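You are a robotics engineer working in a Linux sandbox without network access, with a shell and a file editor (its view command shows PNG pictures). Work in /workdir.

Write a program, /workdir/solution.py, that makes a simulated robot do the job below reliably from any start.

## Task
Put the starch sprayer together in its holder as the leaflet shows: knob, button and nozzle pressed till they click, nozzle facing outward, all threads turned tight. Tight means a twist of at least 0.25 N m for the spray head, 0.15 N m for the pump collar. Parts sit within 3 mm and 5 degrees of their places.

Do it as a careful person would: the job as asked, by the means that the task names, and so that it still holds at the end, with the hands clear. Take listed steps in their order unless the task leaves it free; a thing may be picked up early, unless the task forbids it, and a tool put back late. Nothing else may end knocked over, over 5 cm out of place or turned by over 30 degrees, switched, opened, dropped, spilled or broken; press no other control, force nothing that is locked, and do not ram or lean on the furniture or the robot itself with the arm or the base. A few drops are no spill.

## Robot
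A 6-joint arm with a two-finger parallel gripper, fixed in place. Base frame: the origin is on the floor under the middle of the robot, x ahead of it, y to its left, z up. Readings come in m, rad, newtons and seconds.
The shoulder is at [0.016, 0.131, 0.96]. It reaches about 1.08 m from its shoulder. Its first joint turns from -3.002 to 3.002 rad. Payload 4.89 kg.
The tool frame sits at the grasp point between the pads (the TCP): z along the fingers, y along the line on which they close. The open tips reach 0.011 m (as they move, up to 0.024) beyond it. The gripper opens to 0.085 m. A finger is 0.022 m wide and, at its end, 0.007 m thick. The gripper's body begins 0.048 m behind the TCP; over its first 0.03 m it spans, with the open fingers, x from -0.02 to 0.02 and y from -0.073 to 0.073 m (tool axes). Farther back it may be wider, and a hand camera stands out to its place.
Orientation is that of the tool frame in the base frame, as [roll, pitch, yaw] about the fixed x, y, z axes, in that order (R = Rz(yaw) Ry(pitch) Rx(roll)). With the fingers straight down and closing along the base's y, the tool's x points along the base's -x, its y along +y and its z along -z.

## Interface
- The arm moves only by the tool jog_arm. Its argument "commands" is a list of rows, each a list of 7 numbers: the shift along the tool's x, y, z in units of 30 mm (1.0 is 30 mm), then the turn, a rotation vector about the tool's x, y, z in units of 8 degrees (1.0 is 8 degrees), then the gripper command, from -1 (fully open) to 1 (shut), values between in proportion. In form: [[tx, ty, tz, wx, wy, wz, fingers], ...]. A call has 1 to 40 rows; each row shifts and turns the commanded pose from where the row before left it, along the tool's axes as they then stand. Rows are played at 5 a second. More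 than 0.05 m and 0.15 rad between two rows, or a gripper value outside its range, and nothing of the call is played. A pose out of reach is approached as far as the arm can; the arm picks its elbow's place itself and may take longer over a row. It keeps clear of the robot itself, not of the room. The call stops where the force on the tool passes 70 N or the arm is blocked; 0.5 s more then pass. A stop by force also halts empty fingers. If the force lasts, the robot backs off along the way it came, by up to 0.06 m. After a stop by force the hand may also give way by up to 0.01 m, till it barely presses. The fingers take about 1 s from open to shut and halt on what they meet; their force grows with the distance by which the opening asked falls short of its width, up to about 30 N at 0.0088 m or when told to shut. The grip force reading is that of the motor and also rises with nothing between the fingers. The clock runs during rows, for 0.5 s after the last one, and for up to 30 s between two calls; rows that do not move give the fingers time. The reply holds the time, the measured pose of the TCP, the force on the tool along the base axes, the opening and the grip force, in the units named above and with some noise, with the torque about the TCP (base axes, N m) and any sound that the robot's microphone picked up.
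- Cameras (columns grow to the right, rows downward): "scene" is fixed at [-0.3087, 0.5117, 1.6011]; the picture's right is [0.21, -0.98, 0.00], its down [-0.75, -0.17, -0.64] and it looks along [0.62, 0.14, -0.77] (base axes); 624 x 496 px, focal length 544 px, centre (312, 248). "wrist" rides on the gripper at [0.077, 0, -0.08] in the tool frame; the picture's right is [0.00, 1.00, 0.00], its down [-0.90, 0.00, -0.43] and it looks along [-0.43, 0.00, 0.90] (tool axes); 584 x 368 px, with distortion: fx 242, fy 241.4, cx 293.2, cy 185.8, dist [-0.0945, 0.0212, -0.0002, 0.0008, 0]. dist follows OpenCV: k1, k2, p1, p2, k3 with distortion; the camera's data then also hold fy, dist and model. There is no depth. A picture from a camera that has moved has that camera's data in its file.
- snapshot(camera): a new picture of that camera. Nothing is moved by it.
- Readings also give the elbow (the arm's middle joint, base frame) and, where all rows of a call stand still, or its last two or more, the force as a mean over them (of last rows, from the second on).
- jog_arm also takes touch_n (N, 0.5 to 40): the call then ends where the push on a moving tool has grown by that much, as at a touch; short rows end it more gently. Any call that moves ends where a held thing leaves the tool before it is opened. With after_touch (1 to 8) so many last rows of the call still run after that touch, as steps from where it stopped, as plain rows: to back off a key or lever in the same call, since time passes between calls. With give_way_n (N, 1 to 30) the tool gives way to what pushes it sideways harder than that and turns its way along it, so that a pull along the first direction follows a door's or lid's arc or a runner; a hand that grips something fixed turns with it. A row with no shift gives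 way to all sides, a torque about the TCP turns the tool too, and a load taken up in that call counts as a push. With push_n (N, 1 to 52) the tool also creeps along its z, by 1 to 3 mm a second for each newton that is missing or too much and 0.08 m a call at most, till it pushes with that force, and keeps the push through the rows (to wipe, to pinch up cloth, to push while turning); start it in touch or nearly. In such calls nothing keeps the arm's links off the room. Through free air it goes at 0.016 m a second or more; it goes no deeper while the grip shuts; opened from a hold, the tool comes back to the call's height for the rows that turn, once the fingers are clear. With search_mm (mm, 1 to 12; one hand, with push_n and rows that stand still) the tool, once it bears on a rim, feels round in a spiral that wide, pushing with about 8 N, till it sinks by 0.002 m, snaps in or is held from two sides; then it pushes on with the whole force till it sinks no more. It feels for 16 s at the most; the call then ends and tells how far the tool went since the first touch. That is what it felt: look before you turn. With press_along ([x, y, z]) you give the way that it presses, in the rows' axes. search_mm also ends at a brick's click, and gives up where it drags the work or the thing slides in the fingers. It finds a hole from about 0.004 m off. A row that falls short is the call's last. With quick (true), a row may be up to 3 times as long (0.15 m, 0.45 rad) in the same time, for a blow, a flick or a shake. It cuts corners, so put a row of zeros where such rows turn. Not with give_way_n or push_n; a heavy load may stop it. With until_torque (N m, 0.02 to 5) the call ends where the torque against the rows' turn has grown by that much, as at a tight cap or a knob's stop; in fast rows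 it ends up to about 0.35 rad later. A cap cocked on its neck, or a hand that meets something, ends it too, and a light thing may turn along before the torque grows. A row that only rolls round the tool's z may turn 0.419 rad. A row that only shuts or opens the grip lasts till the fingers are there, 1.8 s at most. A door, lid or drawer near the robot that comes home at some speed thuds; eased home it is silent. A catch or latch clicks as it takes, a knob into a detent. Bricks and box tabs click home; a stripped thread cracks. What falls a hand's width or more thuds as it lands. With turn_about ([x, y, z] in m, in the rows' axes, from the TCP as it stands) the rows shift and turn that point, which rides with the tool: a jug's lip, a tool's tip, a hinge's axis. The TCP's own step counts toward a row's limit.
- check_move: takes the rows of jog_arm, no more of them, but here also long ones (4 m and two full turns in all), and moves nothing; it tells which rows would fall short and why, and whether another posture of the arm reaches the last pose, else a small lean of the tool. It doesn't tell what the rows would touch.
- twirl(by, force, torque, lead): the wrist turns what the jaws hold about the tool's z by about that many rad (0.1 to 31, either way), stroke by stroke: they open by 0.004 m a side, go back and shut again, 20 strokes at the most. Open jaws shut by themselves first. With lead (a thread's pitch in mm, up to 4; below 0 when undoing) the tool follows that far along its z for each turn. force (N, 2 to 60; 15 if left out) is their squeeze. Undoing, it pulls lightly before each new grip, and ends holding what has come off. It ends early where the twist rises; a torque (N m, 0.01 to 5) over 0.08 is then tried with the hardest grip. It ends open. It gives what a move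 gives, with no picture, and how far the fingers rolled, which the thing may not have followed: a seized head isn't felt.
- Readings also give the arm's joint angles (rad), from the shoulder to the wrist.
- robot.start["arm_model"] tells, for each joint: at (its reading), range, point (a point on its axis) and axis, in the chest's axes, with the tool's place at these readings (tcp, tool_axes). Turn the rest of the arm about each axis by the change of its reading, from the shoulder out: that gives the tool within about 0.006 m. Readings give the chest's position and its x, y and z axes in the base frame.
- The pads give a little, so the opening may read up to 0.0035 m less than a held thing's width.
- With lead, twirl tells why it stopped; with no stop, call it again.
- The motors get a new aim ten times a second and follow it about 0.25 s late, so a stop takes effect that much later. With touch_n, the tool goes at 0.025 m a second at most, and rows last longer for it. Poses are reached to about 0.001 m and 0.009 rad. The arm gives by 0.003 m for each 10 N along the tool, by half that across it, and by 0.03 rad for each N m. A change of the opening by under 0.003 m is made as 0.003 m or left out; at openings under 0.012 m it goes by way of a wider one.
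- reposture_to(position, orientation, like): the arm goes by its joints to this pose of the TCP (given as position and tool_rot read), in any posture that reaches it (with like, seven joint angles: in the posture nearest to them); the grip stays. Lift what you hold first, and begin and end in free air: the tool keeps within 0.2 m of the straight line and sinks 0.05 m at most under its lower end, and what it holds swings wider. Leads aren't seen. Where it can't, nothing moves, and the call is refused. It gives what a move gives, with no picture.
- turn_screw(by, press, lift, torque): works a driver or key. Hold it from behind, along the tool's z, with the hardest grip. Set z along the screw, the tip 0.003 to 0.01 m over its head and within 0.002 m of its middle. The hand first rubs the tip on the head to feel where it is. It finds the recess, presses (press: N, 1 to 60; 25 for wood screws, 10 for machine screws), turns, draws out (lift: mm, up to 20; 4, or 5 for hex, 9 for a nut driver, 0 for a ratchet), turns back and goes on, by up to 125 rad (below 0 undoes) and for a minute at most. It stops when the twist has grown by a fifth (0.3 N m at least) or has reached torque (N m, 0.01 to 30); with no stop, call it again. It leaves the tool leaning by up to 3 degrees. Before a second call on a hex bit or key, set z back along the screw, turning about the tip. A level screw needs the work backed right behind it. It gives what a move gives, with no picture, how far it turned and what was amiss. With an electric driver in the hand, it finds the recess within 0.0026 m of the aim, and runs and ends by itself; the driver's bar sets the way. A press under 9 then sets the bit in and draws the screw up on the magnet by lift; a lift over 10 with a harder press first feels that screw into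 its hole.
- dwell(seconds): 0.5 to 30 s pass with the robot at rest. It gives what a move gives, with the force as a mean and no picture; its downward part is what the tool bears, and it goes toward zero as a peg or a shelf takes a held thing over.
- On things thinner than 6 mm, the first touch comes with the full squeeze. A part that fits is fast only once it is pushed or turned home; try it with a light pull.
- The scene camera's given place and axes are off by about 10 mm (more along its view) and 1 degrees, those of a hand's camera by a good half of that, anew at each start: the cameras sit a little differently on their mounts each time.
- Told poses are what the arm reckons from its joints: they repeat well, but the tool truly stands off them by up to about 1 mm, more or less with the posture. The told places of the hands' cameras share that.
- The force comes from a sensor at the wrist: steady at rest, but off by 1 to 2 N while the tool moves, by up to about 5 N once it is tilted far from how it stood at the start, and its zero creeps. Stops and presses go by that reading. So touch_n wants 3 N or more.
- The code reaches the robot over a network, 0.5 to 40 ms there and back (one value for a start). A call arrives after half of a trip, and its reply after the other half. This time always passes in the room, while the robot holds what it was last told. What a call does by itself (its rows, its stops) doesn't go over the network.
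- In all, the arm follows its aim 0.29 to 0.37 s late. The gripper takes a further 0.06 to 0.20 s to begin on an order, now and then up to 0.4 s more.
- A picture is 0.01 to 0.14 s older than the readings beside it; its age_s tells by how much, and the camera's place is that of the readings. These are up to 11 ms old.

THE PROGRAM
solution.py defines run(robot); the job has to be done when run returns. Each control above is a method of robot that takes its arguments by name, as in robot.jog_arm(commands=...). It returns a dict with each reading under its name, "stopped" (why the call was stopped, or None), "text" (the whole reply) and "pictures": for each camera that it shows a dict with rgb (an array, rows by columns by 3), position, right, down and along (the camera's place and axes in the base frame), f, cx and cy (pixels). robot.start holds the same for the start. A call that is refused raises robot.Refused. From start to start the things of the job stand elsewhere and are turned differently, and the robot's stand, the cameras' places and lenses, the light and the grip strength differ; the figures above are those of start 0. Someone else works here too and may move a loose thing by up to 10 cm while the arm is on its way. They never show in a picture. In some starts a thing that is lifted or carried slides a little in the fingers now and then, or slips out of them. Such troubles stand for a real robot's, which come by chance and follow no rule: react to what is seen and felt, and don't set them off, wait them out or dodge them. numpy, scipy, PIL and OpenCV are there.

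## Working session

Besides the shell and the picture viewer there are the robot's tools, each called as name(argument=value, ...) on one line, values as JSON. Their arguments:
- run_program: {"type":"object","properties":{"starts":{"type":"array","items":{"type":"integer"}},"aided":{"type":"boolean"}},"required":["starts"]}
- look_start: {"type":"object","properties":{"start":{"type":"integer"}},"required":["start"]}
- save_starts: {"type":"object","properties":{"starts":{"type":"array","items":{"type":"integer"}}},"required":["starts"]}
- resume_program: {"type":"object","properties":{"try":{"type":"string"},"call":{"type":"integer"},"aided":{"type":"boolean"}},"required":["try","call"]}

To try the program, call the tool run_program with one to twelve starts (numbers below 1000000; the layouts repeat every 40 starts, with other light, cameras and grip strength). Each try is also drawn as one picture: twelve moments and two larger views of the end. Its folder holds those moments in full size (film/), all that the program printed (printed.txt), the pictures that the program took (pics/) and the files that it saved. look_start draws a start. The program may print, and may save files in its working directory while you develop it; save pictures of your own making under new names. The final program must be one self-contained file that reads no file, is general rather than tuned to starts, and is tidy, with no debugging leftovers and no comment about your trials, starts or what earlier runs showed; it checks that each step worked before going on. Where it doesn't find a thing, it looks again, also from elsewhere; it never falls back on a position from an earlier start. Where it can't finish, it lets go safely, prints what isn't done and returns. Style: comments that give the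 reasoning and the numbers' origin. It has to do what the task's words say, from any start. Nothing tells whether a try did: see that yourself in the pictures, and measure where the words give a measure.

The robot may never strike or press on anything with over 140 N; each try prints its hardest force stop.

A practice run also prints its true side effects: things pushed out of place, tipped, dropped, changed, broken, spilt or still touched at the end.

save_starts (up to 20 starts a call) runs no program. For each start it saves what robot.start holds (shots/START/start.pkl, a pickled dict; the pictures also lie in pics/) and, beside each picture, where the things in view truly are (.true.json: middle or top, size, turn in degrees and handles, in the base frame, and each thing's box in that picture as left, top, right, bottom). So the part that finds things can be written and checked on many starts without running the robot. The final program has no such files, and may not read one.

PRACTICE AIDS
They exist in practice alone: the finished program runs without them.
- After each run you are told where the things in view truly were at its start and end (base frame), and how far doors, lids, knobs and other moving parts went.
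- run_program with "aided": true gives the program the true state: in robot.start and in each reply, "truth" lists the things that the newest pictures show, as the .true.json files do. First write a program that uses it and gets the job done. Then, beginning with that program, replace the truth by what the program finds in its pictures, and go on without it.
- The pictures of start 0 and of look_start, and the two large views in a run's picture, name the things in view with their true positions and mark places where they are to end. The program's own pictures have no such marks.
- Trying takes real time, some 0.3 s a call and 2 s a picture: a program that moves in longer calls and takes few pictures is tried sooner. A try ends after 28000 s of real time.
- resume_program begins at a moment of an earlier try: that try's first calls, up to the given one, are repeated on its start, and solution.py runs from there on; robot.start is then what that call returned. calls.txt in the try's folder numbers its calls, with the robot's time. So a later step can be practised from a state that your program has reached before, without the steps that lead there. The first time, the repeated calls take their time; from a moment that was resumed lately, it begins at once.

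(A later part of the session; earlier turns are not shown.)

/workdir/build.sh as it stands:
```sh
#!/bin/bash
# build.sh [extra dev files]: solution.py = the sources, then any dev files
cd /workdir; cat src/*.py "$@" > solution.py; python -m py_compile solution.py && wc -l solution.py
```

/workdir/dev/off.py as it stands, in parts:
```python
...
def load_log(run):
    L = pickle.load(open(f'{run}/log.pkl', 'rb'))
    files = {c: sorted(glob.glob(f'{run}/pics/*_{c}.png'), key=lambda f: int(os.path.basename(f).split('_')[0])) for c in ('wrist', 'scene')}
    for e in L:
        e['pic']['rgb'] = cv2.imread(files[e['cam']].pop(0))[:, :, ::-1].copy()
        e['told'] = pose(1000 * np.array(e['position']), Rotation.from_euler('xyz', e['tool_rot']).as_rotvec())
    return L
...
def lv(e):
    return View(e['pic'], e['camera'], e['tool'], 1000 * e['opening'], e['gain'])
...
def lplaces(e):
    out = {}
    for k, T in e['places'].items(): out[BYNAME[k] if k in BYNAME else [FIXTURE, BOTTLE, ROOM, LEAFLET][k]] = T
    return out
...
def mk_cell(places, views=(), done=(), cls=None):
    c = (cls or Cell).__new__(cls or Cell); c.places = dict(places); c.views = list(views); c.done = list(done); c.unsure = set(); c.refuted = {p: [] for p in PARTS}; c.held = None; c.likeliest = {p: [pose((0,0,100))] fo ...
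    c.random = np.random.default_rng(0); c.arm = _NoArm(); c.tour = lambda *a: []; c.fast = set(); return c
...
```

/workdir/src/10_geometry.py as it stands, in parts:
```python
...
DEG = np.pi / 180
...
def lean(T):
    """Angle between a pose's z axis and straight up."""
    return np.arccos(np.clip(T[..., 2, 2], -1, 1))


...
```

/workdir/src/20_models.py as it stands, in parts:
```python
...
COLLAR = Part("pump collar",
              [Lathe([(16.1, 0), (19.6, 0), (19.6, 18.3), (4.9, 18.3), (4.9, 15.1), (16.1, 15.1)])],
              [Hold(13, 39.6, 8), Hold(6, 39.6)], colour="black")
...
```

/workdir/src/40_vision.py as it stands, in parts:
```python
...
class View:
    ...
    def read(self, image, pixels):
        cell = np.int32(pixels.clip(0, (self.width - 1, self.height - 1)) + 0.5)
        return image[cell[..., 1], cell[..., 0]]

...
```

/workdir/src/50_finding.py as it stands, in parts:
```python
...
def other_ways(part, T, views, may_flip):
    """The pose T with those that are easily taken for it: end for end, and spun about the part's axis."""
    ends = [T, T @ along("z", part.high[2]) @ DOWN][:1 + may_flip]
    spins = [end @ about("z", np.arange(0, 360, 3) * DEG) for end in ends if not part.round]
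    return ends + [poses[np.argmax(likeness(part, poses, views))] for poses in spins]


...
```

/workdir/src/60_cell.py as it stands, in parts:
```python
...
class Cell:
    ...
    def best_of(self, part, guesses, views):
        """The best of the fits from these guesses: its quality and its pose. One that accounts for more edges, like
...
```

```bash
cd /workdir && cat src/80_job*; cat dev/ed.py; cat tmp/e8.py tmp/e10.py
```

```text
# ---------------------------------------------------------------- the job

FIRM = 30  # N, the most that a push fit needs; these click at 10 to 18 N


class Job(Cell):
    def __init__(self, robot):
        super().__init__(robot)
        self.fast = set()  # parts whose click was heard or whose tightness was felt
        self.forced = 0  # how often the part in work was pressed or turned since it was set in place
        self.failed = []  # tool poses of grips that came to nothing
        self.doubted = []  # places where the last look before a grip failed; found there again, a part is there

    # -- handling

    def approach(self, goal, step, touch=5):
        """The last stretch, gently and in stages, since each stage takes out the drift of the one before.
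        False if the hand or its load touched something."""
        return all(self.move(stage, step, touch_n=touch) for stage in self.arm.between(self.arm.tool, goal, 22, 1))

    def back_off(self, distance=30):
        self.arm.shift(-distance * self.arm.tool[:3, 2], step=15)

    def pick(self, part, grasp, lifted=True):
        arm = self.arm
        self.failed.append(self.places[part] @ grasp.tool)  # till it has worked
        arm.jaws(grasp.opening)
        self.travel(self.failed[-1] @ along("z", -grasp.back))
        # Someone may have moved it while the arm was on its way.
        T, view = self.places[part], self.look()
        confirmed = any(length(T[:3, 3] - other) < 2 for other in self.doubted)
        if view.sees(carry(T, part.flesh), self.things(part)).mean() > 0.5 and not confirmed:
            seen = self.settled(part, T, [view])
            if self.quality(part, seen, [view]) < 0.7 * PLAUSIBLE or length(seen[:3, 3] - T[:3, 3]) > 5:
                self.views = []
                self.doubted.append(T[:3, 3])
                raise Trouble(f"the {part.name} is not under the hand as expected")
            T = self.places[part] = pose((seen[:3, 3] - T[:3, 3]) * (1, 1, 0)) @ T
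        tool = T @ grasp.tool
        self.move(tool @ along("z", 5 - grasp.back))
        self.views = []
        if not self.approach(tool, 5) and length(tool[:3, 3] - arm.tool[:3, 3]) > 1.5:
            self.back_off(grasp.back)
            raise Trouble(f"the fingers met something on their way to the {part.name}")
        arm.jaws(max(0, grasp.width - SQUEEZE - 1))
        if not -4.5 < arm.opening - grasp.width < 2:  # the pads give by up to 3.5 mm
            width = arm.opening
            arm.jaws(grasp.opening)
            self.back_off(grasp.back)
            self.unsure.add(part)
            self.refuted[part] += [carry(T, part.middle[None])[0]] * (width < 2)
            raise Trouble(f"the jaws shut to {width:.0f} mm on the {part.name}, not to {grasp.width:.0f} mm")
        self.failed.pop()
        self.held, self.width = part, arm.opening
        self.likeliest[part].append(T)
        self.grip = inverse(arm.tool) @ self.places.pop(part)
        self.grip[1, 3] = inverse(grasp.tool)[1, 3]  # closing has centred it
        if lifted:
            self.move(tool @ along("z", -grasp.back), 12)
            if clearance(carry(arm.tool @ self.grip, part.skin), 0, self.things()) < 10:
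                self.move(raised(tool @ along("z", -grasp.back), LIFT), 20)

    def check_grip(self):
        tool = self.arm.tool
        self.grip = inverse(tool) @ pose_in_hand(self.held, tool @ self.grip, self.look(), tip_reach(self.width))

    def plan(self, goals):
        """The tool's pose that brings the held part to the best of the goals, and the opening to let go there."""
        plan = placing(self.arm, self.grip, self.width, goals, self.things())
        if plan is None:
            raise Trouble(f"as it sits in the hand, the {self.held.name} can't be put there")
        return plan[1:]

    def over(self, goals):
        """Brings the held part over the best of the goals, and gives the plan for it."""
        for checked in (False, True):
            tool, opening = self.plan(goals)
            above = raised(tool, goals.lowered - max(0, (tool @ self.grip)[2, 3] - goals.poses[:, 2, 3].min()))
            if checked and angle_between(above, self.arm.tool) < 20 * DEG:
                self.move(above)
            else:
                self.travel(above)
            if not checked:
                self.check_grip()
        return tool, opening

    def let_go(self, opening):
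        part, self.held = self.held, None
        self.places[part] = self.arm.tool @ self.grip
        self.arm.jaws(opening)
        self.back_off()
        self.views = []

    def put_down(self, goals):
        part = self.held
        tool, opening = self.over(goals)
        self.move(raised(tool, 10))
        self.approach(raised(tool, -1), 2)
        self.let_go(opening)
        self.unsure.add(part)

    def restage(self, part, may_clear=True):
        """Puts a part down where there is room, as near upright as it can be brought; or clears what is in its way."""
        T, things = self.places[part], self.things(part)
        for tip in (0, 90 * DEG, 180 * DEG):
            goals = bench_goals(part, tip, things)
            grasp = choose_grasp(self.arm, part, T, goals, things, self.failed)
            if grasp:
                print(f"moving the {part.name} to a free spot")
                self.pick(part, grasp)
                self.put_down(goals)
                return
        neighbours = [other for other in self.loose() if other in self.places and other is not part and may_clear]
        for other in sorted(neighbours, key=lambda other: length(self.places[other][:3, 3] - T[:3, 3]))[:3]:
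            things = self.things(part, other)
            if choose_grasp(self.arm, part, T, bench_goals(part, min(lean(T), 90 * DEG), things), things):
                self.inspect(other)
                return self.restage(other, False)
        self.roll_out(part)

    def roll_out(self, part):
        """Draws a part away from what it lies against, with the fingertips resting lightly on it."""
        arm, plan = self.arm, rolling_out(self.arm, part, self.places[part], self.things(part))
        if plan is None:
            raise Trouble(f"the hand can't get at the {part.name}")
        print(f"drawing the {part.name} into the open")
        tool, stroke = plan
        arm.jaws(0)
        self.travel(raised(tool, 25))
        self.approach(raised(tool, -8), 1.5, touch=3)
        arm.shift(stroke, step=3, push_n=4, press_along=(-arm.tool[2, :3]).tolist())
        arm.shift(25 * UP, step=12)
        self.places[part] = pose(stroke / 2) @ self.places[part]
        self.unsure.add(part)
        self.views = []

    def make_room(self):
        """The head, once on, overhangs the holder. Moves away the parts that it would shield."""
        built = {shape: T for shape, T in self.places.items() if shape not in self.loose()}
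        for step in STEPS[len(self.done):]:
            T = self.places.get(step.part)
            if HEAD in built and T is not None and length(T[:2, 3]) < 140:
                grasp = choose_grasp(self.arm, step.part, T, seat_goals(step, built), list(built.items()))
                if grasp is None or grasp.cost > 7:
                    self.inspect(step.part)
                    self.restage(step.part)
            built[step.part] = seat(step, built)

    # -- fitting

    def ease(self, zero):
        """Takes a downward push off, so that the arm doesn't spring forward when the jaws open."""
        self.arm.shift(UP * max(0.5, self.arm.force[2] - zero - 2) / STIFFNESS, rest=2)

    def push(self, limit, floor, zero):
        """Presses down in small steps till there is a click, `limit` newtons are reached or the tool is down at
        `floor`. Gives the force that it came to."""
        arm, clicks = self.arm, self.arm.clicks
        while arm.clicks == clicks and arm.force[2] - zero < limit and arm.tool[2, 3] > floor:
            arm.shift(-1.5 * UP, rest=2)
            self.slipped()
        return arm.force[2] - zero

    def sunk(self, step, T):
        """How deep a long part at T already sticks in its mouth, however aslant; 0 if it doesn't."""
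        mouth = carry(inverse(T) @ seat(step, self.places), UP[None] * step.depth)[0]
        return mouth[2] if step.depth > 50 and length(mouth[:2]) < 12 and mouth[2] > 12 and lean(T) < 45 * DEG else 0

    def lower(self, step, aim, end, short):
        """Lowers the held part from `short` to `end` mm over its seat, where the tool would be at `aim`.
        The head and the collar have only 0.5 mm of play, so on a rim it feels its way. True if it got there."""
        arm, clicks = self.arm, self.arm.clicks

        def there():
            return arm.tool[2, 3] - aim[2, 3] < max(end, step.rests) + 2.5 or arm.clicks > clicks

        for radius in (4, 6, 4, 4):
            for _ in range(2):  # the joints stop up to a millimetre short; the second go takes that out
                self.move(raised(aim, short + 3), 3)
            # The arm stops 0.35 s after a touch. At 1 mm a row the push stays under the 9 N that swing a part
            # round between the pads.
            self.approach(raised(aim, max(end - 1, step.rests - 2)), 1, touch=4)
            caught = arm.tool[2, 3]
            if not there():
                arm.feel(radius)
                self.slipped()
            if there():
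                return True
            short = (arm.tool - aim)[2, 3]
            if arm.tool[2, 3] < caught - 2:  # past one rim and on the next
                aim = pose((arm.tool - aim)[:3, 3] * (1, 1, 0)) @ aim
            elif radius == 6 and short > step.depth - 2:  # still outside: the aim is farther off than a spiral reaches
                break
            arm.shift(4 * UP)
        return False

    def insert(self, step):
        """Puts the held part in its place, presses it there if it is to click, and lets go."""
        arm, part, goals, home = self.arm, step.part, seat_goals(step, self.places), seat(step, self.places)
        for _ in range(2):
            sunk = self.sunk(step, arm.tool @ self.grip)
            # One that sticks in its mouth is only set upright: drawn out aslant, it would hook and lift the bottle.
            tool, opening = self.plan(goals) if sunk else self.over(goals)
            end = (tool @ self.grip - home)[2, 3]  # how far over its seat it is to be let go
            arm.shift((0, 0, 0), rest=3)
            zero, clicks = arm.force[2], arm.clicks
            if self.lower(step, raised(tool, -end), end, step.depth - sunk):
                break
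            short = (arm.tool @ self.grip - home)[2, 3]
            if self.sunk(step, arm.tool @ self.grip):
                self.let_go(opening)
                raise Trouble(f"the {part.name} sticks {short:.0f} mm over its seat")
            # If it met the rim early, it has slid down in the fingers by that much, which one picture hardly shows.
            self.grip = inverse(arm.tool) @ raised(arm.tool @ self.grip, min(0, step.depth - short))
            arm.shift(UP * max(12, step.depth + 15 - short), step=8)
        else:
            raise Trouble(f"the {part.name} catches {short:.0f} mm over its seat")
        if step.clicks and arm.clicks == clicks:
            self.push(FIRM, tool[2, 3] - (4 if end < 1 else 1), zero)
        self.ease(zero)
        self.let_go(opening)
        if step.clicks and arm.clicks > clicks:
            self.fast.add(part)
        self.places[part] = raised(home, step.rests * (not step.clicks))

    def from_above(self, point, opening, width, turns=np.arange(0, 360, 10) * DEG):
        """Brings the fingers straight down to 20 mm over the point. Gives the tool's pose with the tips at it once
        they are `width` apart."""
        tools = pose(point + UP * tip_reach(width)) @ about("z", turns) @ DOWN
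        gaps = self.arm.gap(raised(tools, 2), opening, self.things())
        tool = tools[np.argmin(np.abs(self.arm.joints(tools)[:, 5]) + 20 / gaps.clip(min=0.01))]
        self.arm.jaws(opening)
        self.travel(raised(tool, 25))
        self.move(raised(tool, 20))
        self.views = []
        return tool

    def around(self, part, **options):
        """Brings the open jaws down round a part that stands in its place. False if they met something."""
        hold = part.holds[0]
        tips = carry(self.places[part], UP[None] * (hold.height - hold.bite))[0]
        return self.approach(self.from_above(tips, hold.width + 12, hold.width, **options), 5)

    def screw(self, step):
        """Turns the part tight. One that was tight while still high is cocked, and is undone instead."""
        arm, part = self.arm, step.part
        turn = 2 * np.pi * (step.rests / step.pitch + 0.5)
        if self.around(part):
            height = arm.tool[2, 3]
            if part in self.fast:
                self.fast.remove(part)
                arm.twirl(by=-turn, force=30, lead=-step.pitch)
            else:
                arm.twirl(by=turn, force=20, torque=step.torque, lead=step.pitch)
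                if "torque" in arm.stopped:
                    self.fast.add(part)
            self.places[part] = raised(self.places[part], arm.tool[2, 3] - height)
        arm.jaws(part.holds[0].width + 14)
        self.back_off()

    def press(self, step):
        """Presses a part that is already started with the fingertips."""
        arm, part = self.arm, step.part
        opening = 16 if part in (TUBE, RING) else 0  # to span their bores
        tool = self.from_above(carry(self.places[part], UP[None] * part.high[2])[0], opening, opening)
        self.move(raised(tool, 6), 5)
        arm.shift((0, 0, 0), rest=3)
        zero, clicks = arm.force[2], arm.clicks
        self.approach(raised(tool, -1), 1.5)
        force = self.push(FIRM if step.clicks else 10, tool[2, 3] - step.depth - 4, zero)
        if arm.clicks > clicks or force >= FIRM:  # what bears that without a click has clicked before
            self.fast.add(part)
        self.ease(zero)
        self.back_off()
        self.places[part] = raised(self.places[part], (seat(step, self.places) - self.places[part])[2, 3])

    def aim_nozzle(self, by):
        arm, T = self.arm, self.places[NOZZLE]
        if self.around(NOZZLE, turns=heading(T) + np.array([0, np.pi])):
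            arm.jaws(NOZZLE.holds[0].width - SQUEEZE)
            arm.play(arm.tool @ about("z", -np.linspace(0, by, 12)[1:]), until_torque=0.3)
            self.places[NOZZLE] = T @ about("z", by)
        arm.jaws(NOZZLE.holds[0].width + 12)
        self.back_off()

    def misfit(self, step):
        """How far the part is from its seat: sideways at the mouth, upward, its lean and its turn."""
        T, home = self.places[step.part], seat(step, self.places)
        mouth = UP[None] * min(step.depth, step.part.high[2])
        off = (carry(T, mouth) - carry(home, mouth))[0]
        return length(off[:2]), off[2], lean(T), wrap(heading(T) - heading(home))

    def advance(self, step):
        """Looks at the step's part and does the next thing that it needs. True once it is fitted."""
        part = step.part
        self.inspect(part)
        aside, high, tilt, turn = self.misfit(step)
        # The pictures are good to about 2 mm and 5 degrees here. That is enough, since a part is either home or
        # held up 6 mm or more; only a click or a twist has to be heard or felt.
        if aside < 4 and -4 < high < max(step.rests, step.loose) + 3 and tilt < 15 * DEG:
            if high < 3.5 and (part in self.fast or not (step.clicks or step.pitch) and tilt < 7 * DEG):
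                if part is not NOZZLE or abs(turn) < 3.5 * DEG:
                    self.places[part] = raised(self.places[part], -high)
                    return True
                self.aim_nozzle(-turn)
                return False
            self.forced += 1
            if self.forced <= 2 or part in self.fast or high < step.rests - 2:  # else it is taken off and set anew
                self.screw(step) if step.pitch else self.press(step)
                return False
        self.forced = 0
        self.fast.discard(part)
        T = self.places[part] = squared(part, self.places[part])
        lifted = not self.sunk(step, T)
        grasp = choose_grasp(self.arm, part, T, seat_goals(step, self.places), self.things(part), self.failed, lifted)
        if grasp:
            self.likeliest[part].append(raised(seat(step, self.places), step.rests))
            self.pick(part, grasp, lifted)
            self.insert(step)
        else:
            self.restage(part)
        return False

    def recover(self, part):
        """After trouble: empties the hand gently and sees where everything is now."""
        if self.held:
            for tip in (0, 90 * DEG, 180 * DEG, lean(DOWN @ self.grip)):  # the last is just as it hangs
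                goals = bench_goals(self.held, tip, self.things())
                if placing(self.arm, self.grip, self.width, goals, self.things()):
                    break
            self.put_down(goals)
        if part in self.places:
            self.take_stock([])

    def fit_part(self, step):
        troubles, troubled = [], False
        for _ in range(16):
            try:
                if troubled:
                    self.recover(step.part)
                    troubled = False
                if step.part is HEAD and length(self.places.get(HEAD, HOME)[:2, 3]) > 10:
                    self.make_room()
                if self.advance(step):
                    self.done.append(step.part)
                    print(f"the {step.part.name} is fitted")
                    return
            except Trouble as trouble:
                print(trouble)
                troubles.append(trouble)
                troubled = True
                if sum(isinstance(t, Lost) for t in troubles) == 2:
                    break
        raise Trouble(f"the {step.part.name} would not go home")

    def assemble(self):
        self.find_the_bench()
        self.calibrate()
        self.take_stock(PARTS, upright=True)
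        self.track_bottle(self.look_closely(RIM.edges(HERE, UP * 500, 10)[0], 2, BOTTLE))
        for step in STEPS:
            self.fit_part(step)

    def finish(self):
        """Leaves the hand empty and clear."""
        try:
            self.recover(None)
            self.travel(HOME)
        except Trouble as trouble:
            print(trouble)


def run(robot):
    job = Job(robot)
    try:
        job.assemble()
    except (Trouble, robot.Refused) as trouble:
        print(trouble)
    job.finish()
    missing = [part.name for part in PARTS if part not in job.done]
    print("not done: " + ", ".join(missing) if missing else "the sprayer is put together")
def sub(f, a, b):
    f='/workdir/src/'+[x for x in __import__('os').listdir('/workdir/src') if x.startswith(str(f))][0] if isinstance(f,int) else f
    s=open(f).read(); assert s.count(a)==1, (f, a, s.count(a)); open(f,'w').write(s.replace(a,b))
def cut(f, start, end, new):
    f='/workdir/src/'+[x for x in __import__('os').listdir('/workdir/src') if x.startswith(str(f))][0] if isinstance(f,int) else f
    s=open(f).read(); assert s.count(start)==1,(start,s.count(start)); a=s.index(start); b=s.index(end,a+1) if end else len(s); open(f,'w').write(s[:a]+new+s[b:])
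exec(open('/workdir/dev/off.py').read())
L=load_log('runs/028_start247'); E=[e for e in L if e['tag']=='inspect pump collar' and e['n']>416]
ims=[]
for g in range(0,12,3):
    V=[lv(e) for e in E[g:g+3]]; P=lplaces(E[g]); c=mk_cell(P); T=P[COLLAR]; T=stood(T,0)
    for j,W in enumerate(other_ways(COLLAR,T,V,True)):
        S=c.settled(COLLAR,W,V); print(g,vec(S),edge_support(COLLAR,S,V,c.things(COLLAR)),colour_support(COLLAR,S,V,c.things(COLLAR)))
        if g<6: ims.append(np.hstack([overlay(v,[(COLLAR,S)],centre=T[:3,3]+(0,0,10),half=32,px=280,step=3) for v in V]))
cv2.imwrite('tmp/e2.png',np.vstack([np.hstack(ims[:2]),np.hstack(ims[2:])]))
exec(open('/workdir/dev/off.py').read())
class R: pass
def job_at(run,k=-1):
    L=pickle.load(open(f'runs/{run}/log.pkl','rb')); e=[e for e in L if 'places' in e][k]
    e['told']=pose(1000*np.array(e['position']),Rotation.from_euler('xyz',e['tool_rot']).as_rotvec())
    r=R(); r.start=dict(position=e['position'],tool_rot=e['tool_rot'],opening=.085,wrist_force=[0,0,0],stopped=None); job=Job(r); job.arm.bench=lbench(e); job.places=lplaces(e); return job
if __name__=='__main__':
  for run,p in (('028_start254',TUBE),('028_start255',PLUNGER),('027_start238',PLUNGER)):
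    job=job_at(run); T=job.places[p]; th=job.things(p)
    for k in range(3):
        t=time.time(); pl=rolling_out(job.arm,p,T,th); print(run,vec(T),pl and (vec(pl[0]),lean(pl[0]@DOWN)/DEG,pl[1]),'%.1fs'%(time.time()-t))
        if not pl: break
        T=squared(p,pose(pl[1]/2)@T); g=choose_grasp(job.arm,p,T,bench_goals(p,90*DEG,th),th); print('   grasp',g and g.cost)
        if g: break
```

```bash
cd /workdir && export OMP_NUM_THREADS=1 && cat dev/off.py && cat > tmp/e11.py <<'E'
exec(open('/workdir/dev/off.py').read())
for run in ('028_start247','028_start242'):
    L=load_log('runs/'+run); E=[e for e in L if e['tag']=='inspect pump collar' and 'places' in e]
    groups=[]
    for e in E:
        if groups and e['n']-groups[-1][-1]['n']<16 and len(groups[-1])<3 and np.allclose(e['places'].get('pump collar',0),groups[-1][-1]['places'].get('pump collar',0)): groups[-1].append(e)
        else: groups.append([e])
    for G in groups:
        if len(G)<2: continue
        V=[lv(e) for e in G]; P=lplaces(G[0])
        if COLLAR not in P: continue
        c=mk_cell(P); T=P[COLLAR]
        q,S=c.best_of(COLLAR,other_ways(COLLAR,T,V,True),V)
        t={t['name']:t for t in G[0]['truth'] or []}.get('pump collar')
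        print(run,G[0]['n'],len(G),'q %.2f'%q,'lean %.0f'%(lean(S)/DEG),'truth',t and t.get('tilt'))
E
timeout 500 python tmp/e11.py; ./build.sh dev/spy.py dev/y1.py
```

```text
"""offline helpers: load the sources and a run's pictures"""
import glob, pickle, json, time, sys, os
for _f in sorted(glob.glob('/workdir/src/*.py')): exec(compile(open(_f).read(), _f, 'exec'))
exec(open('/workdir/dev/spy.py').read())
sys.path.insert(0, '/workdir/dev'); from sheet import sheet
np.set_printoptions(suppress=True, precision=2, linewidth=170)
I4 = np.eye(4)
def load_log(run):
    L = pickle.load(open(f'{run}/log.pkl', 'rb'))
    files = {c: sorted(glob.glob(f'{run}/pics/*_{c}.png'), key=lambda f: int(os.path.basename(f).split('_')[0])) for c in ('wrist', 'scene')}
    for e in L:
        e['pic']['rgb'] = cv2.imread(files[e['cam']].pop(0))[:, :, ::-1].copy()
        e['told'] = pose(1000 * np.array(e['position']), Rotation.from_euler('xyz', e['tool_rot']).as_rotvec())
    return L
def mk_view(e, bench, mount, gain=1.0):
    if e['cam'] == 'scene': return View(e['pic'], inverse(bench) @ camera_pose(e['pic']))
    return View(e['pic'], inverse(bench) @ camera_pose(e['pic']) @ mount, inverse(bench) @ e['told'], 1000 * e['opening'], gain)
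def vec(T): return np.r_[T[:3, 3], Rotation.from_matrix(T[:3, :3]).as_rotvec() / DEG]
def overlay(view, items, things=(), centre=None, half=None, px=500, label='', step=1.5, col=(0, 255, 255)):
    im = np.uint8(view.rgb.clip(0, 255))[:, :, ::-1].copy()
    if centre is None: s = px / view.width; M = np.array([[s, 0, (s-1)/2], [0, s, (s-1)/2]]); size = (px, int(view.height * s))
    else:
        c = view.project(np.array(centre, float)); hp = half * view.matrix[0, 0] / length(centre - view.eye); s = px / (2 * hp)
        M = np.array([[s, 0, px / 2 - s * c[0]], [0, s, px / 2 - s * c[1]]]); size = (px, px)
    im = cv2.warpAffine(im, M, size, flags=cv2.INTER_CUBIC)
    for shape, T in items:
        P, W = shape.edges(T, view.eye, step); P = P[length(W) > 0]; P = P[view.sees(P, [(shape, T)] + [t for t in things if t[0] is not shape])]
        for q in view.project(P) * s + M[:, 2]: cv2.circle(im, (int(q[0] * 16), int(q[1] * 16)), 10, col, -1, cv2.LINE_AA, 4)
    cv2.putText(im, label, (5, 15), 0, 0.5, (0, 255, 0), 1)
    return im

def dimfit(make, x0, data, reaches=(2, 1.5, 1, 1, 0.7, 0.7), slack=2.0, free=None, step=1.5):
    """data: list of [T, views, things]; fits the dimensions x and (by `free` slack) each pose"""
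    x = np.array(x0, float); ch = np.zeros(len(x) + 6 * len(data))
    for reach in reaches:
        S = make(*x); D = [make(*(x + 1e-3 * np.eye(len(x))[k])) for k in range(len(x))]; rows = []
        for i, (T, views, things) in enumerate(data):
            for v in views:
                P, W = S.edges(T, v.eye, step); seen = v.sees(P, [(S, T)] + things) & (length(W) > 0)
                if not seen.any(): continue
                px, n = v.normals(P[seen], W[seen]); off, clear = v.edge_near(px, n, reach)
                push = np.column_stack([dot(v.project(P[seen] + 0.1 * k) - px, n) / 0.1 for k in np.eye(3)])
                J = np.zeros((len(px), len(ch)))
                for k, d in enumerate(D):
                    Q = d.edges(T, v.eye, step)[0]
                    if Q.shape == P.shape: J[:, k] = dot((Q - P)[seen], push) / 1e-3
                J[:, len(x) + 6 * i:len(x) + 6 * i + 6] = pose_slopes(P[seen], push, T); rows.append((J, off, clear))
        st = best_step(rows, reach, np.r_[np.full(len(x), slack), np.tile(free if free is not None else [1e-3] * 6, len(data))], ch); ch += st; x += st[:len(x)]
        for i, d in enumerate(data): s6 = st[len(x) + 6 * i:][:6]; d[0] = d[0] @ pose(s6[:3], s6[3:] * DEG)
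    return x
def calibrated(run):
    """log, mount, bench for an aided run whose first pictures are the survey"""
    L = load_log(run); f = f'{run}/cal.pkl'
    if not os.path.exists(f):
        W = [e for e in L if e['tag'] == 'survey']; mount = calibrate([e['pic'] for e in W]); b = true_bench(L[0])
        T, seat = fit_mount(LANDMARKS, I4, [mk_view(e, b, mount) for e in W], [(BOTTLE, I4)], (3, 2, 1.5, 1, .7, .7))
        pickle.dump((mount @ seat, b @ pose(T[:3, 3], (0, 0, heading(T)))), open(f, 'wb'))
    return (L, *pickle.load(open(f, 'rb')))
def survey_views(run, tag='survey'):
    L, mount, bench = calibrated(run); W = [e for e in L if e['tag'] == tag]
    V = [mk_view(e, bench, mount) for e in W]; g = white_balance(V)
    P = {}
    for e in L[:12]: P.update(true_places(e, bench))
    return [mk_view(e, bench, mount, g) for e in W], P, (L, mount, bench, g)
def lv(e):
    return View(e['pic'], e['camera'], e['tool'], 1000 * e['opening'], e['gain'])
BYNAME = {p.name: p for p in PARTS}
def lplaces(e):
    out = {}
    for k, T in e['places'].items(): out[BYNAME[k] if k in BYNAME else [FIXTURE, BOTTLE, ROOM, LEAFLET][k]] = T
    return out
def lbench(e): return e['told'] @ inverse(e['tool'])
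def ltruth(e, part):
    t = true_things(e).get(part.name)
    return t and (carry(inverse(lbench(e)), 1000 * np.array([t['centre']]))[0], t['tilt'], t['yaw'], t)
class _NoArm:
    def jaws(s, *a): pass
def mk_cell(places, views=(), done=(), cls=None):
    c = (cls or Cell).__new__(cls or Cell); c.places = dict(places); c.views = list(views); c.done = list(done); c.unsure = set(); c.refuted = {p: [] for p in PARTS}; c.held = None; c.likeliest = {p: [pose((0,0,100))] for p in PARTS}; c.likeliest[PLUNGER] += [stood(hole.at, PLUNGER.stands) for hole in RACK_HOLES]
    c.random = np.random.default_rng(0); c.arm = _NoArm(); c.tour = lambda *a: []; c.fast = set(); return c
def all_views(L):
    """gives every wrist picture of a y1 log its camera, tool and gain"""
    ref = [e for e in L if 'camera' in e][-1]; bench = lbench(ref); mount = inverse(inverse(bench) @ camera_pose(ref['pic'])) @ ref['camera']
    for e in L:
        if e['cam'] == 'wrist': e.update(camera=inverse(bench) @ camera_pose(e['pic']) @ mount, tool=inverse(bench) @ e['told'], gain=ref['gain'])
    return bench
028_start247 376 2 q 0.50 lean 0 truth 0
028_start247 421 3 q 0.53 lean 180 truth 180
028_start247 531 3 q 0.56 lean 180 truth None
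028_start247 641 3 q 0.58 lean 180 truth 180
028_start247 752 3 q 0.63 lean 180 truth 180
028_start247 862 3 q 0.61 lean 180 truth 180
028_start247 965 3 q 0.57 lean 180 truth 180
028_start247 1075 3 q 0.62 lean 180 truth 180
028_start247 1185 3 q 0.61 lean 180 truth None
028_start247 1295 3 q 0.62 lean 180 truth 180
028_start247 1405 3 q 0.59 lean 180 truth None
028_start247 1515 3 q 0.60 lean 180 truth None
028_start247 1564 3 q 0.57 lean 180 truth 180
028_start247 1674 3 q 0.55 lean 180 truth 180
028_start247 1785 3 q 0.56 lean 180 truth None
028_start242 465 2 q 0.47 lean 0 truth 0
028_start242 511 3 q 0.53 lean 148 truth 148
028_start242 622 3 q 0.47 lean 179 truth None
028_start242 670 3 q 0.51 lean 180 truth 180
028_start242 707 3 q 0.52 lean 92 truth 90
028_start242 751 2 q 0.29 lean 4 truth 0
028_start242 769 2 q 0.45 lean 0 truth 0
1926 solution.py
```

run_program(starts=[283,294,296,301,307,312,319,324], aided=true)

```text
start 283: the program ran to its end; ended at 8 s after 5 calls; force stops 0; side effects: none; picture: runs/029_start283/film.png
truly, at the start (base frame, m): dip tube middle [0.378, 0.426, 0.791], turned -111.0 degrees; sealing ring middle [0.587, 0.226, 0.756], turned -45.0 degrees; pump barrel middle [0.648, 0.282, 0.785], turned 56.0 degrees; pump plunger middle [0.548, 0.555, 0.8], turned -45.0 degrees; spray head middle [0.667, 0.452, 0.765], turned -150.0 degrees; pump collar middle [0.464, 0.151, 0.749], turned -66.0 degrees; pump knob middle [0.719, 0.294, 0.75], turned -162.0 degrees; thumb button middle [0.697, 0.126, 0.749], turned 96.0 degrees; spray nozzle middle [0.837, 0.293, 0.75], turned 40.0 degrees; starch bottle middle [0.569, 0.364, 0.803], turned -45.0 degrees
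truly, at the end (base frame, m): dip tube middle [0.378, 0.426, 0.791], turned -111.0 degrees; sealing ring middle [0.587, 0.226, 0.756], turned -45.0 degrees; pump barrel middle [0.648, 0.282, 0.785], turned 56.0 degrees; pump plunger middle [0.548, 0.555, 0.8], turned -45.0 degrees; spray head middle [0.667, 0.452, 0.765], turned -150.0 degrees; pump collar middle [0.464, 0.151, 0.749], turned -66.0 degrees; pump knob middle [0.719, 0.294, 0.75], turned -162.0 degrees; thumb button middle [0.697, 0.126, 0.749], turned 96.0 degrees; spray nozzle middle [0.837, 0.293, 0.75], turned 40.0 degrees; starch bottle middle [0.569, 0.364, 0.803], turned -45.0 degrees; blue plug middle [0.421, 0.605, 0.746], turned -45.0 degrees; leaflet middle [0.809, 0.575, 0.873], turned -45.0 degrees; brown plug middle [0.375, 0.652, 0.746], turned -45.0 degrees; brown lead middle [0.299, 0.625, 0.743]
CRASH TypeError("can't multiply sequence by non-int of type 'numpy.bool'")
cpu 3 s, 5 calls, 3 pictures

start 294: the program ran to its end; ended at 8 s after 5 calls; force stops 0; side effects: none; picture: runs/029_start294/film.png
truly, at the start (base frame, m): dip tube middle [0.437, 0.326, 0.791], turned -138.0 degrees; sealing ring middle [0.622, 0.262, 0.756], turned -45.0 degrees; pump barrel middle [0.529, 0.291, 0.785], turned 36.0 degrees; pump plunger middle [0.583, 0.59, 0.8], turned -45.0 degrees; spray head middle [0.697, 0.492, 0.765], turned 78.0 degrees; pump collar middle [0.525, 0.438, 0.749], turned 129.0 degrees; pump knob middle [0.779, 0.288, 0.75], turned 34.0 degrees; thumb button middle [0.398, 0.538, 0.749], turned 139.0 degrees; spray nozzle middle [0.391, 0.455, 0.75], turned 161.0 degrees; brown lead middle [0.335, 0.66, 0.743]; yellow lead middle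 [0.246, 0.749, 0.743]; brown plug middle [0.41, 0.687, 0.746], turned -45.0 degrees; brown plug middle [0.362, 0.735, 0.746], turned -45.0 degrees; yellow plug middle [0.322, 0.775, 0.746], turned -45.0 degrees; blue plug middle [0.457, 0.64, 0.746], turned -45.0 degrees; yellow plug middle [0.273, 0.824, 0.746], turned -45.0 degrees
truly, at the end (base frame, m): dip tube middle [0.437, 0.326, 0.791], turned -138.0 degrees; sealing ring middle [0.622, 0.262, 0.756], turned -45.0 degrees; pump barrel middle [0.529, 0.291, 0.785], turned 36.0 degrees; pump plunger middle [0.583, 0.59, 0.8], turned -45.0 degrees; spray head middle [0.697, 0.492, 0.765], turned 78.0 degrees; pump collar middle [0.525, 0.438, 0.749], turned 129.0 degrees; pump knob middle [0.779, 0.288, 0.75], turned 34.0 degrees; thumb button middle [0.398, 0.538, 0.749], turned 139.0 degrees; spray nozzle middle [0.391, 0.455, 0.75], turned 161.0 degrees; starch bottle middle [0.605, 0.4, 0.803], turned -45.0 degrees; leaflet middle [0.844, 0.611, 0.873], turned -45.0 degrees; blue plug middle [0.457, 0.64, 0.746], turned -45.0 degrees; brown plug middle [0.41, 0.687, 0.746], turned -45.0 degrees
CRASH TypeError("can't multiply sequence by non-int of type 'numpy.bool'")
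cpu 3 s, 5 calls, 3 pictures

start 296: the program ran to its end; ended at 9 s after 5 calls; force stops 0; side effects: none; picture: runs/029_start296/film.png
truly, at the start (base frame, m): dip tube middle [0.631, 0.25, 0.791], turned -87.0 degrees; sealing ring middle [0.728, 0.227, 0.756], turned -45.0 degrees; pump barrel middle [0.649, 0.614, 0.785], turned 45.0 degrees; pump plunger middle [0.689, 0.555, 0.8], turned -45.0 degrees; spray head middle [0.827, 0.308, 0.765], turned -125.0 degrees; pump collar middle [1.023, 0.294, 0.749], turned -110.0 degrees; pump knob middle [0.793, 0.48, 0.75], turned -6.0 degrees; thumb button middle [0.751, 0.123, 0.749], turned -44.0 degrees; spray nozzle middle [0.601, 0.398, 0.75], turned 39.0 degrees; yellow lead middle [0.352, 0.713, 0.743]; brown lead middle [0.44, 0.625, 0.743]; yellow plug middle [0.379, 0.788, 0.746], turned -45.0 degrees; yellow plug middle [0.427, 0.74, 0.746], turned -45.0 degrees
truly, at the end (base frame, m): dip tube middle [0.631, 0.25, 0.791], turned -87.0 degrees; sealing ring middle [0.728, 0.227, 0.756], turned -45.0 degrees; pump barrel middle [0.649, 0.614, 0.785], turned 45.0 degrees; pump plunger middle [0.689, 0.555, 0.8], turned -45.0 degrees; spray head middle [0.827, 0.308, 0.765], turned -125.0 degrees; pump collar middle [1.023, 0.294, 0.749], turned -110.0 degrees; pump knob middle [0.793, 0.48, 0.75], turned -6.0 degrees; thumb button middle [0.751, 0.123, 0.749], turned -44.0 degrees; spray nozzle middle [0.601, 0.398, 0.75], turned 39.0 degrees; starch bottle middle [0.71, 0.364, 0.803], turned -45.0 degrees; blue plug middle [0.562, 0.605, 0.746], turned -45.0 degrees; leaflet middle [0.93, 0.578, 0.873], turned -46.0 degrees; brown plug middle [0.516, 0.652,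 0.746], turned -45.0 degrees; brown lead middle [0.44, 0.625, 0.743]
CRASH TypeError("can't multiply sequence by non-int of type 'numpy.bool'")
cpu 3 s, 5 calls, 3 pictures

start 301: the program ran to its end; ended at 10 s after 5 calls; force stops 0; side effects: none; picture: runs/029_start301/film.png
truly, at the start (base frame, m): dip tube middle [0.065, 0.924, 0.791], turned 113.0 degrees; sealing ring middle [0.255, 0.672, 0.756], turned -1.0 degrees; pump barrel middle [0.246, 0.785, 0.785], turned 144.0 degrees; pump plunger middle [-0.005, 0.88, 0.8], turned 0.0 degrees; spray head middle [0.366, 0.65, 0.765], turned -138.0 degrees; pump collar middle [0.175, 0.62, 0.749], turned 25.0 degrees; pump knob middle [0.271, 0.844, 0.75], turned -166.0 degrees; thumb button middle [0.225, 0.937, 0.749], turned -103.0 degrees; spray nozzle middle [0.356, 0.767, 0.75], turned 0.0 degrees
truly, at the end (base frame, m): dip tube middle [0.065, 0.924, 0.791], turned 113.0 degrees; sealing ring middle [0.255, 0.672, 0.756], turned -1.0 degrees; pump barrel middle [0.246, 0.785, 0.785], turned 144.0 degrees; pump plunger middle [-0.005, 0.88, 0.8], turned 0.0 degrees; spray head middle [0.366, 0.65, 0.765], turned -138.0 degrees; pump collar middle [0.175, 0.62, 0.749], turned 25.0 degrees; pump knob middle [0.271, 0.844, 0.75], turned -166.0 degrees; thumb button middle [0.225, 0.937, 0.749], turned -103.0 degrees; spray nozzle middle [0.356, 0.767, 0.75], turned 0.0 degrees; starch bottle middle [0.145, 0.76, 0.803], turned 0.0 degrees; blue plug middle [-0.13, 0.826, 0.746], turned 0.0 degrees; leaflet middle [0.165, 1.079, 0.873], turned 0.0 degrees; brown plug middle [-0.196, 0.826, 0.746], turned 0.0 degrees; brown lead middle [-0.23, 0.753, 0.743]
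CRASH TypeError("can't multiply sequence by non-int of type 'numpy.bool'")
cpu 3 s, 5 calls, 3 pictures

start 307: the program ran to its end; ended at 11 s after 5 calls; force stops 0; side effects: none; picture: runs/029_start307/film.png
truly, at the start (base frame, m): dip tube middle [0.431, 0.64, 0.791], turned 138.0 degrees; sealing ring middle [0.305, 0.625, 0.756], turned 0.0 degrees; pump barrel middle [0.094, 0.839, 0.785], turned -145.0 degrees; pump plunger middle [0.045, 0.83, 0.8], turned 0.0 degrees; spray head middle [0.21, 0.852, 0.765], turned -178.0 degrees; pump collar middle [0.186, 0.584, 0.749], turned -79.0 degrees; pump knob middle [0.341, 0.798, 0.75], turned -27.0 degrees; thumb button middle [0.204, 0.522, 0.749], turned 130.0 degrees; spray nozzle middle [0.142, 0.492, 0.75], turned -21.0 degrees; starch bottle middle [0.195, 0.71, 0.803], turned 0.0 degrees
truly, at the end (base frame, m): dip tube middle [0.431, 0.64, 0.791], turned 138.0 degrees; sealing ring middle [0.305, 0.625, 0.756], turned 0.0 degrees; pump barrel middle [0.094, 0.839, 0.785], turned -145.0 degrees; pump plunger middle [0.045, 0.83, 0.8], turned 0.0 degrees; spray head middle [0.21, 0.852, 0.765], turned -178.0 degrees; pump collar middle [0.186, 0.584, 0.749], turned -79.0 degrees; pump knob middle [0.341, 0.798, 0.75], turned -27.0 degrees; thumb button middle [0.204, 0.522, 0.749], turned 130.0 degrees; spray nozzle middle [0.142, 0.492, 0.75], turned -21.0 degrees; starch bottle middle [0.195, 0.71, 0.803], turned 0.0 degrees; blue plug middle [-0.08, 0.776, 0.746], turned 0.0 degrees; leaflet middle [0.24, 1.017, 0.873], turned 0.0 degrees; brown plug middle [-0.146, 0.776, 0.746], turned 0.0 degrees; brown lead middle [-0.18, 0.703, 0.743]
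CRASH TypeError("can't multiply sequence by non-int of type 'numpy.bool'")
cpu 3 s, 5 calls, 3 pictures

start 312: the program ran to its end; ended at 9 s after 5 calls; force stops 0; side effects: none; picture: runs/029_start312/film.png
truly, at the start (base frame, m): dip tube middle [0.266, 0.505, 0.791], turned 171.0 degrees; sealing ring middle [0.405, 0.575, 0.756], turned 0.0 degrees; pump barrel middle [0.087, 0.838, 0.785], turned -48.0 degrees; pump plunger middle [0.145, 0.78, 0.8], turned 0.0 degrees; spray head middle [0.313, 0.797, 0.765], turned 154.0 degrees; pump collar middle [0.38, 0.418, 0.749], turned -32.0 degrees; pump knob middle [0.508, 0.792, 0.75], turned -180.0 degrees; spray nozzle middle [0.063, 0.658, 0.75], turned -116.0 degrees; starch bottle middle [0.295, 0.66, 0.803], turned 0.0 degrees
truly, at the end (base frame, m): dip tube middle [0.266, 0.505, 0.791], turned 171.0 degrees; sealing ring middle [0.405, 0.575, 0.756], turned 0.0 degrees; pump barrel middle [0.087, 0.838, 0.785], turned -48.0 degrees; pump plunger middle [0.145, 0.78, 0.8], turned 0.0 degrees; spray head middle [0.313, 0.797, 0.765], turned 154.0 degrees; pump collar middle [0.38, 0.418, 0.749], turned -32.0 degrees; pump knob middle [0.508, 0.792, 0.75], turned -180.0 degrees; thumb button middle [0.518, 0.665, 0.749], turned -71.0 degrees; spray nozzle middle [0.063, 0.658, 0.75], turned -116.0 degrees; starch bottle middle [0.295, 0.66, 0.803], turned 0.0 degrees; blue plug middle [0.02, 0.726, 0.746], turned 0.0 degrees; leaflet middle [0.315, 0.979, 0.873], turned 0.0 degrees; brown plug middle [-0.046, 0.726, 0.746], turned 0.0 degrees; brown lead middle [-0.08, 0.653, 0.743]
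CRASH TypeError("can't multiply sequence by non-int of type 'numpy.bool'")
cpu 3 s, 5 calls, 3 pictures

start 319: the program ran to its end; ended at 12 s after 5 calls; force stops 0; side effects: none; picture: runs/029_start319/film.png
truly, at the start (base frame, m): dip tube middle [0.308, 0.514, 0.791], turned 94.0 degrees; sealing ring middle [0.404, 0.624, 0.756], turned -1.0 degrees; pump barrel middle [0.103, 0.784, 0.785], turned -86.0 degrees; pump plunger middle [0.145, 0.83, 0.8], turned 0.0 degrees; spray head middle [0.481, 0.743, 0.765], turned 54.0 degrees; pump collar middle [0.307, 0.822, 0.749], turned -98.0 degrees; pump knob middle [0.318, 0.596, 0.75], turned -29.0 degrees; thumb button middle [0.141, 0.6, 0.749], turned -160.0 degrees; spray nozzle middle [0.477, 0.859, 0.75], turned -152.0 degrees
truly, at the end (base frame, m): dip tube middle [0.308, 0.514, 0.791], turned 94.0 degrees; sealing ring middle [0.404, 0.624, 0.756], turned -1.0 degrees; pump barrel middle [0.103, 0.784, 0.785], turned -86.0 degrees; pump plunger middle [0.145, 0.83, 0.8], turned 0.0 degrees; spray head middle [0.481, 0.743, 0.765], turned 54.0 degrees; pump collar middle [0.307, 0.822, 0.749], turned -98.0 degrees; pump knob middle [0.318, 0.596, 0.75], turned -29.0 degrees; thumb button middle [0.141, 0.6, 0.749], turned -160.0 degrees; spray nozzle middle [0.477, 0.859, 0.75], turned -152.0 degrees; starch bottle middle [0.295, 0.71, 0.803], turned 0.0 degrees; blue plug middle [0.02, 0.776, 0.746], turned 0.0 degrees; leaflet middle [0.351, 1.016, 0.873], turned 0.0 degrees; brown plug middle [-0.046, 0.776, 0.746], turned 0.0 degrees; brown lead middle [-0.08, 0.703, 0.743]
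CRASH TypeError("can't multiply sequence by non-int of type 'numpy.bool'")
cpu 3 s, 5 calls, 3 pictures

start 324: the program ran to its end; ended at 9 s after 5 calls; force stops 0; side effects: none; picture: runs/029_start324/film.png
truly, at the start (base frame, m): dip tube middle [0.406, 0.432, 0.791], turned -123.0 degrees; sealing ring middle [0.505, 0.575, 0.756], turned 0.0 degrees; pump barrel middle [0.198, 0.677, 0.785], turned -145.0 degrees; pump plunger middle [0.245, 0.78, 0.8], turned 0.0 degrees; spray head middle [0.513, 0.693, 0.765], turned 85.0 degrees; pump collar middle [0.333, 0.777, 0.749], turned 100.0 degrees; pump knob middle [0.626, 0.619, 0.75], turned -131.0 degrees; thumb button middle [0.308, 0.629, 0.749], turned -55.0 degrees; spray nozzle middle [0.435, 0.548, 0.75], turned -179.0 degrees; brown lead middle [0.02, 0.653, 0.743]; blue plug middle [0.12, 0.726, 0.746], turned 0.0 degrees; brown plug middle [0.054, 0.726, 0.746], turned 0.0 degrees; brown plug middle [-0.014, 0.726, 0.746], turned 0.0 degrees; yellow lead middle [-0.105, 0.654, 0.743]; yellow plug middle [-0.071, 0.726, 0.746], turned 0.0 degrees; starch bottle middle [0.395, 0.66, 0.803], turned 0.0 degrees
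truly, at the end (base frame, m): sealing ring middle [0.505, 0.575, 0.756], turned 0.0 degrees; pump barrel middle [0.198, 0.677, 0.785], turned -145.0 degrees; pump plunger middle [0.245, 0.78, 0.8], turned 0.0 degrees; spray head middle [0.513, 0.693, 0.765], turned 85.0 degrees; pump collar middle [0.333, 0.777, 0.749], turned 100.0 degrees; pump knob middle [0.626, 0.619, 0.75], turned -131.0 degrees; thumb button middle [0.308, 0.629, 0.749], turned -55.0 degrees; spray nozzle middle [0.435, 0.548, 0.75], turned -179.0 degrees; starch bottle middle [0.395, 0.66, 0.803], turned 0.0 degrees; blue plug middle [0.12, 0.726, 0.746], turned 0.0 degrees; leaflet middle [0.403, 0.968, 0.873], turned -3.0 degrees; brown plug middle [0.054, 0.726, 0.746], turned 0.0 degrees; brown lead middle [0.02, 0.653, 0.743]
CRASH TypeError("can't multiply sequence by non-int of type 'numpy.bool'")
cpu 3 s, 5 calls, 3 pictures
```

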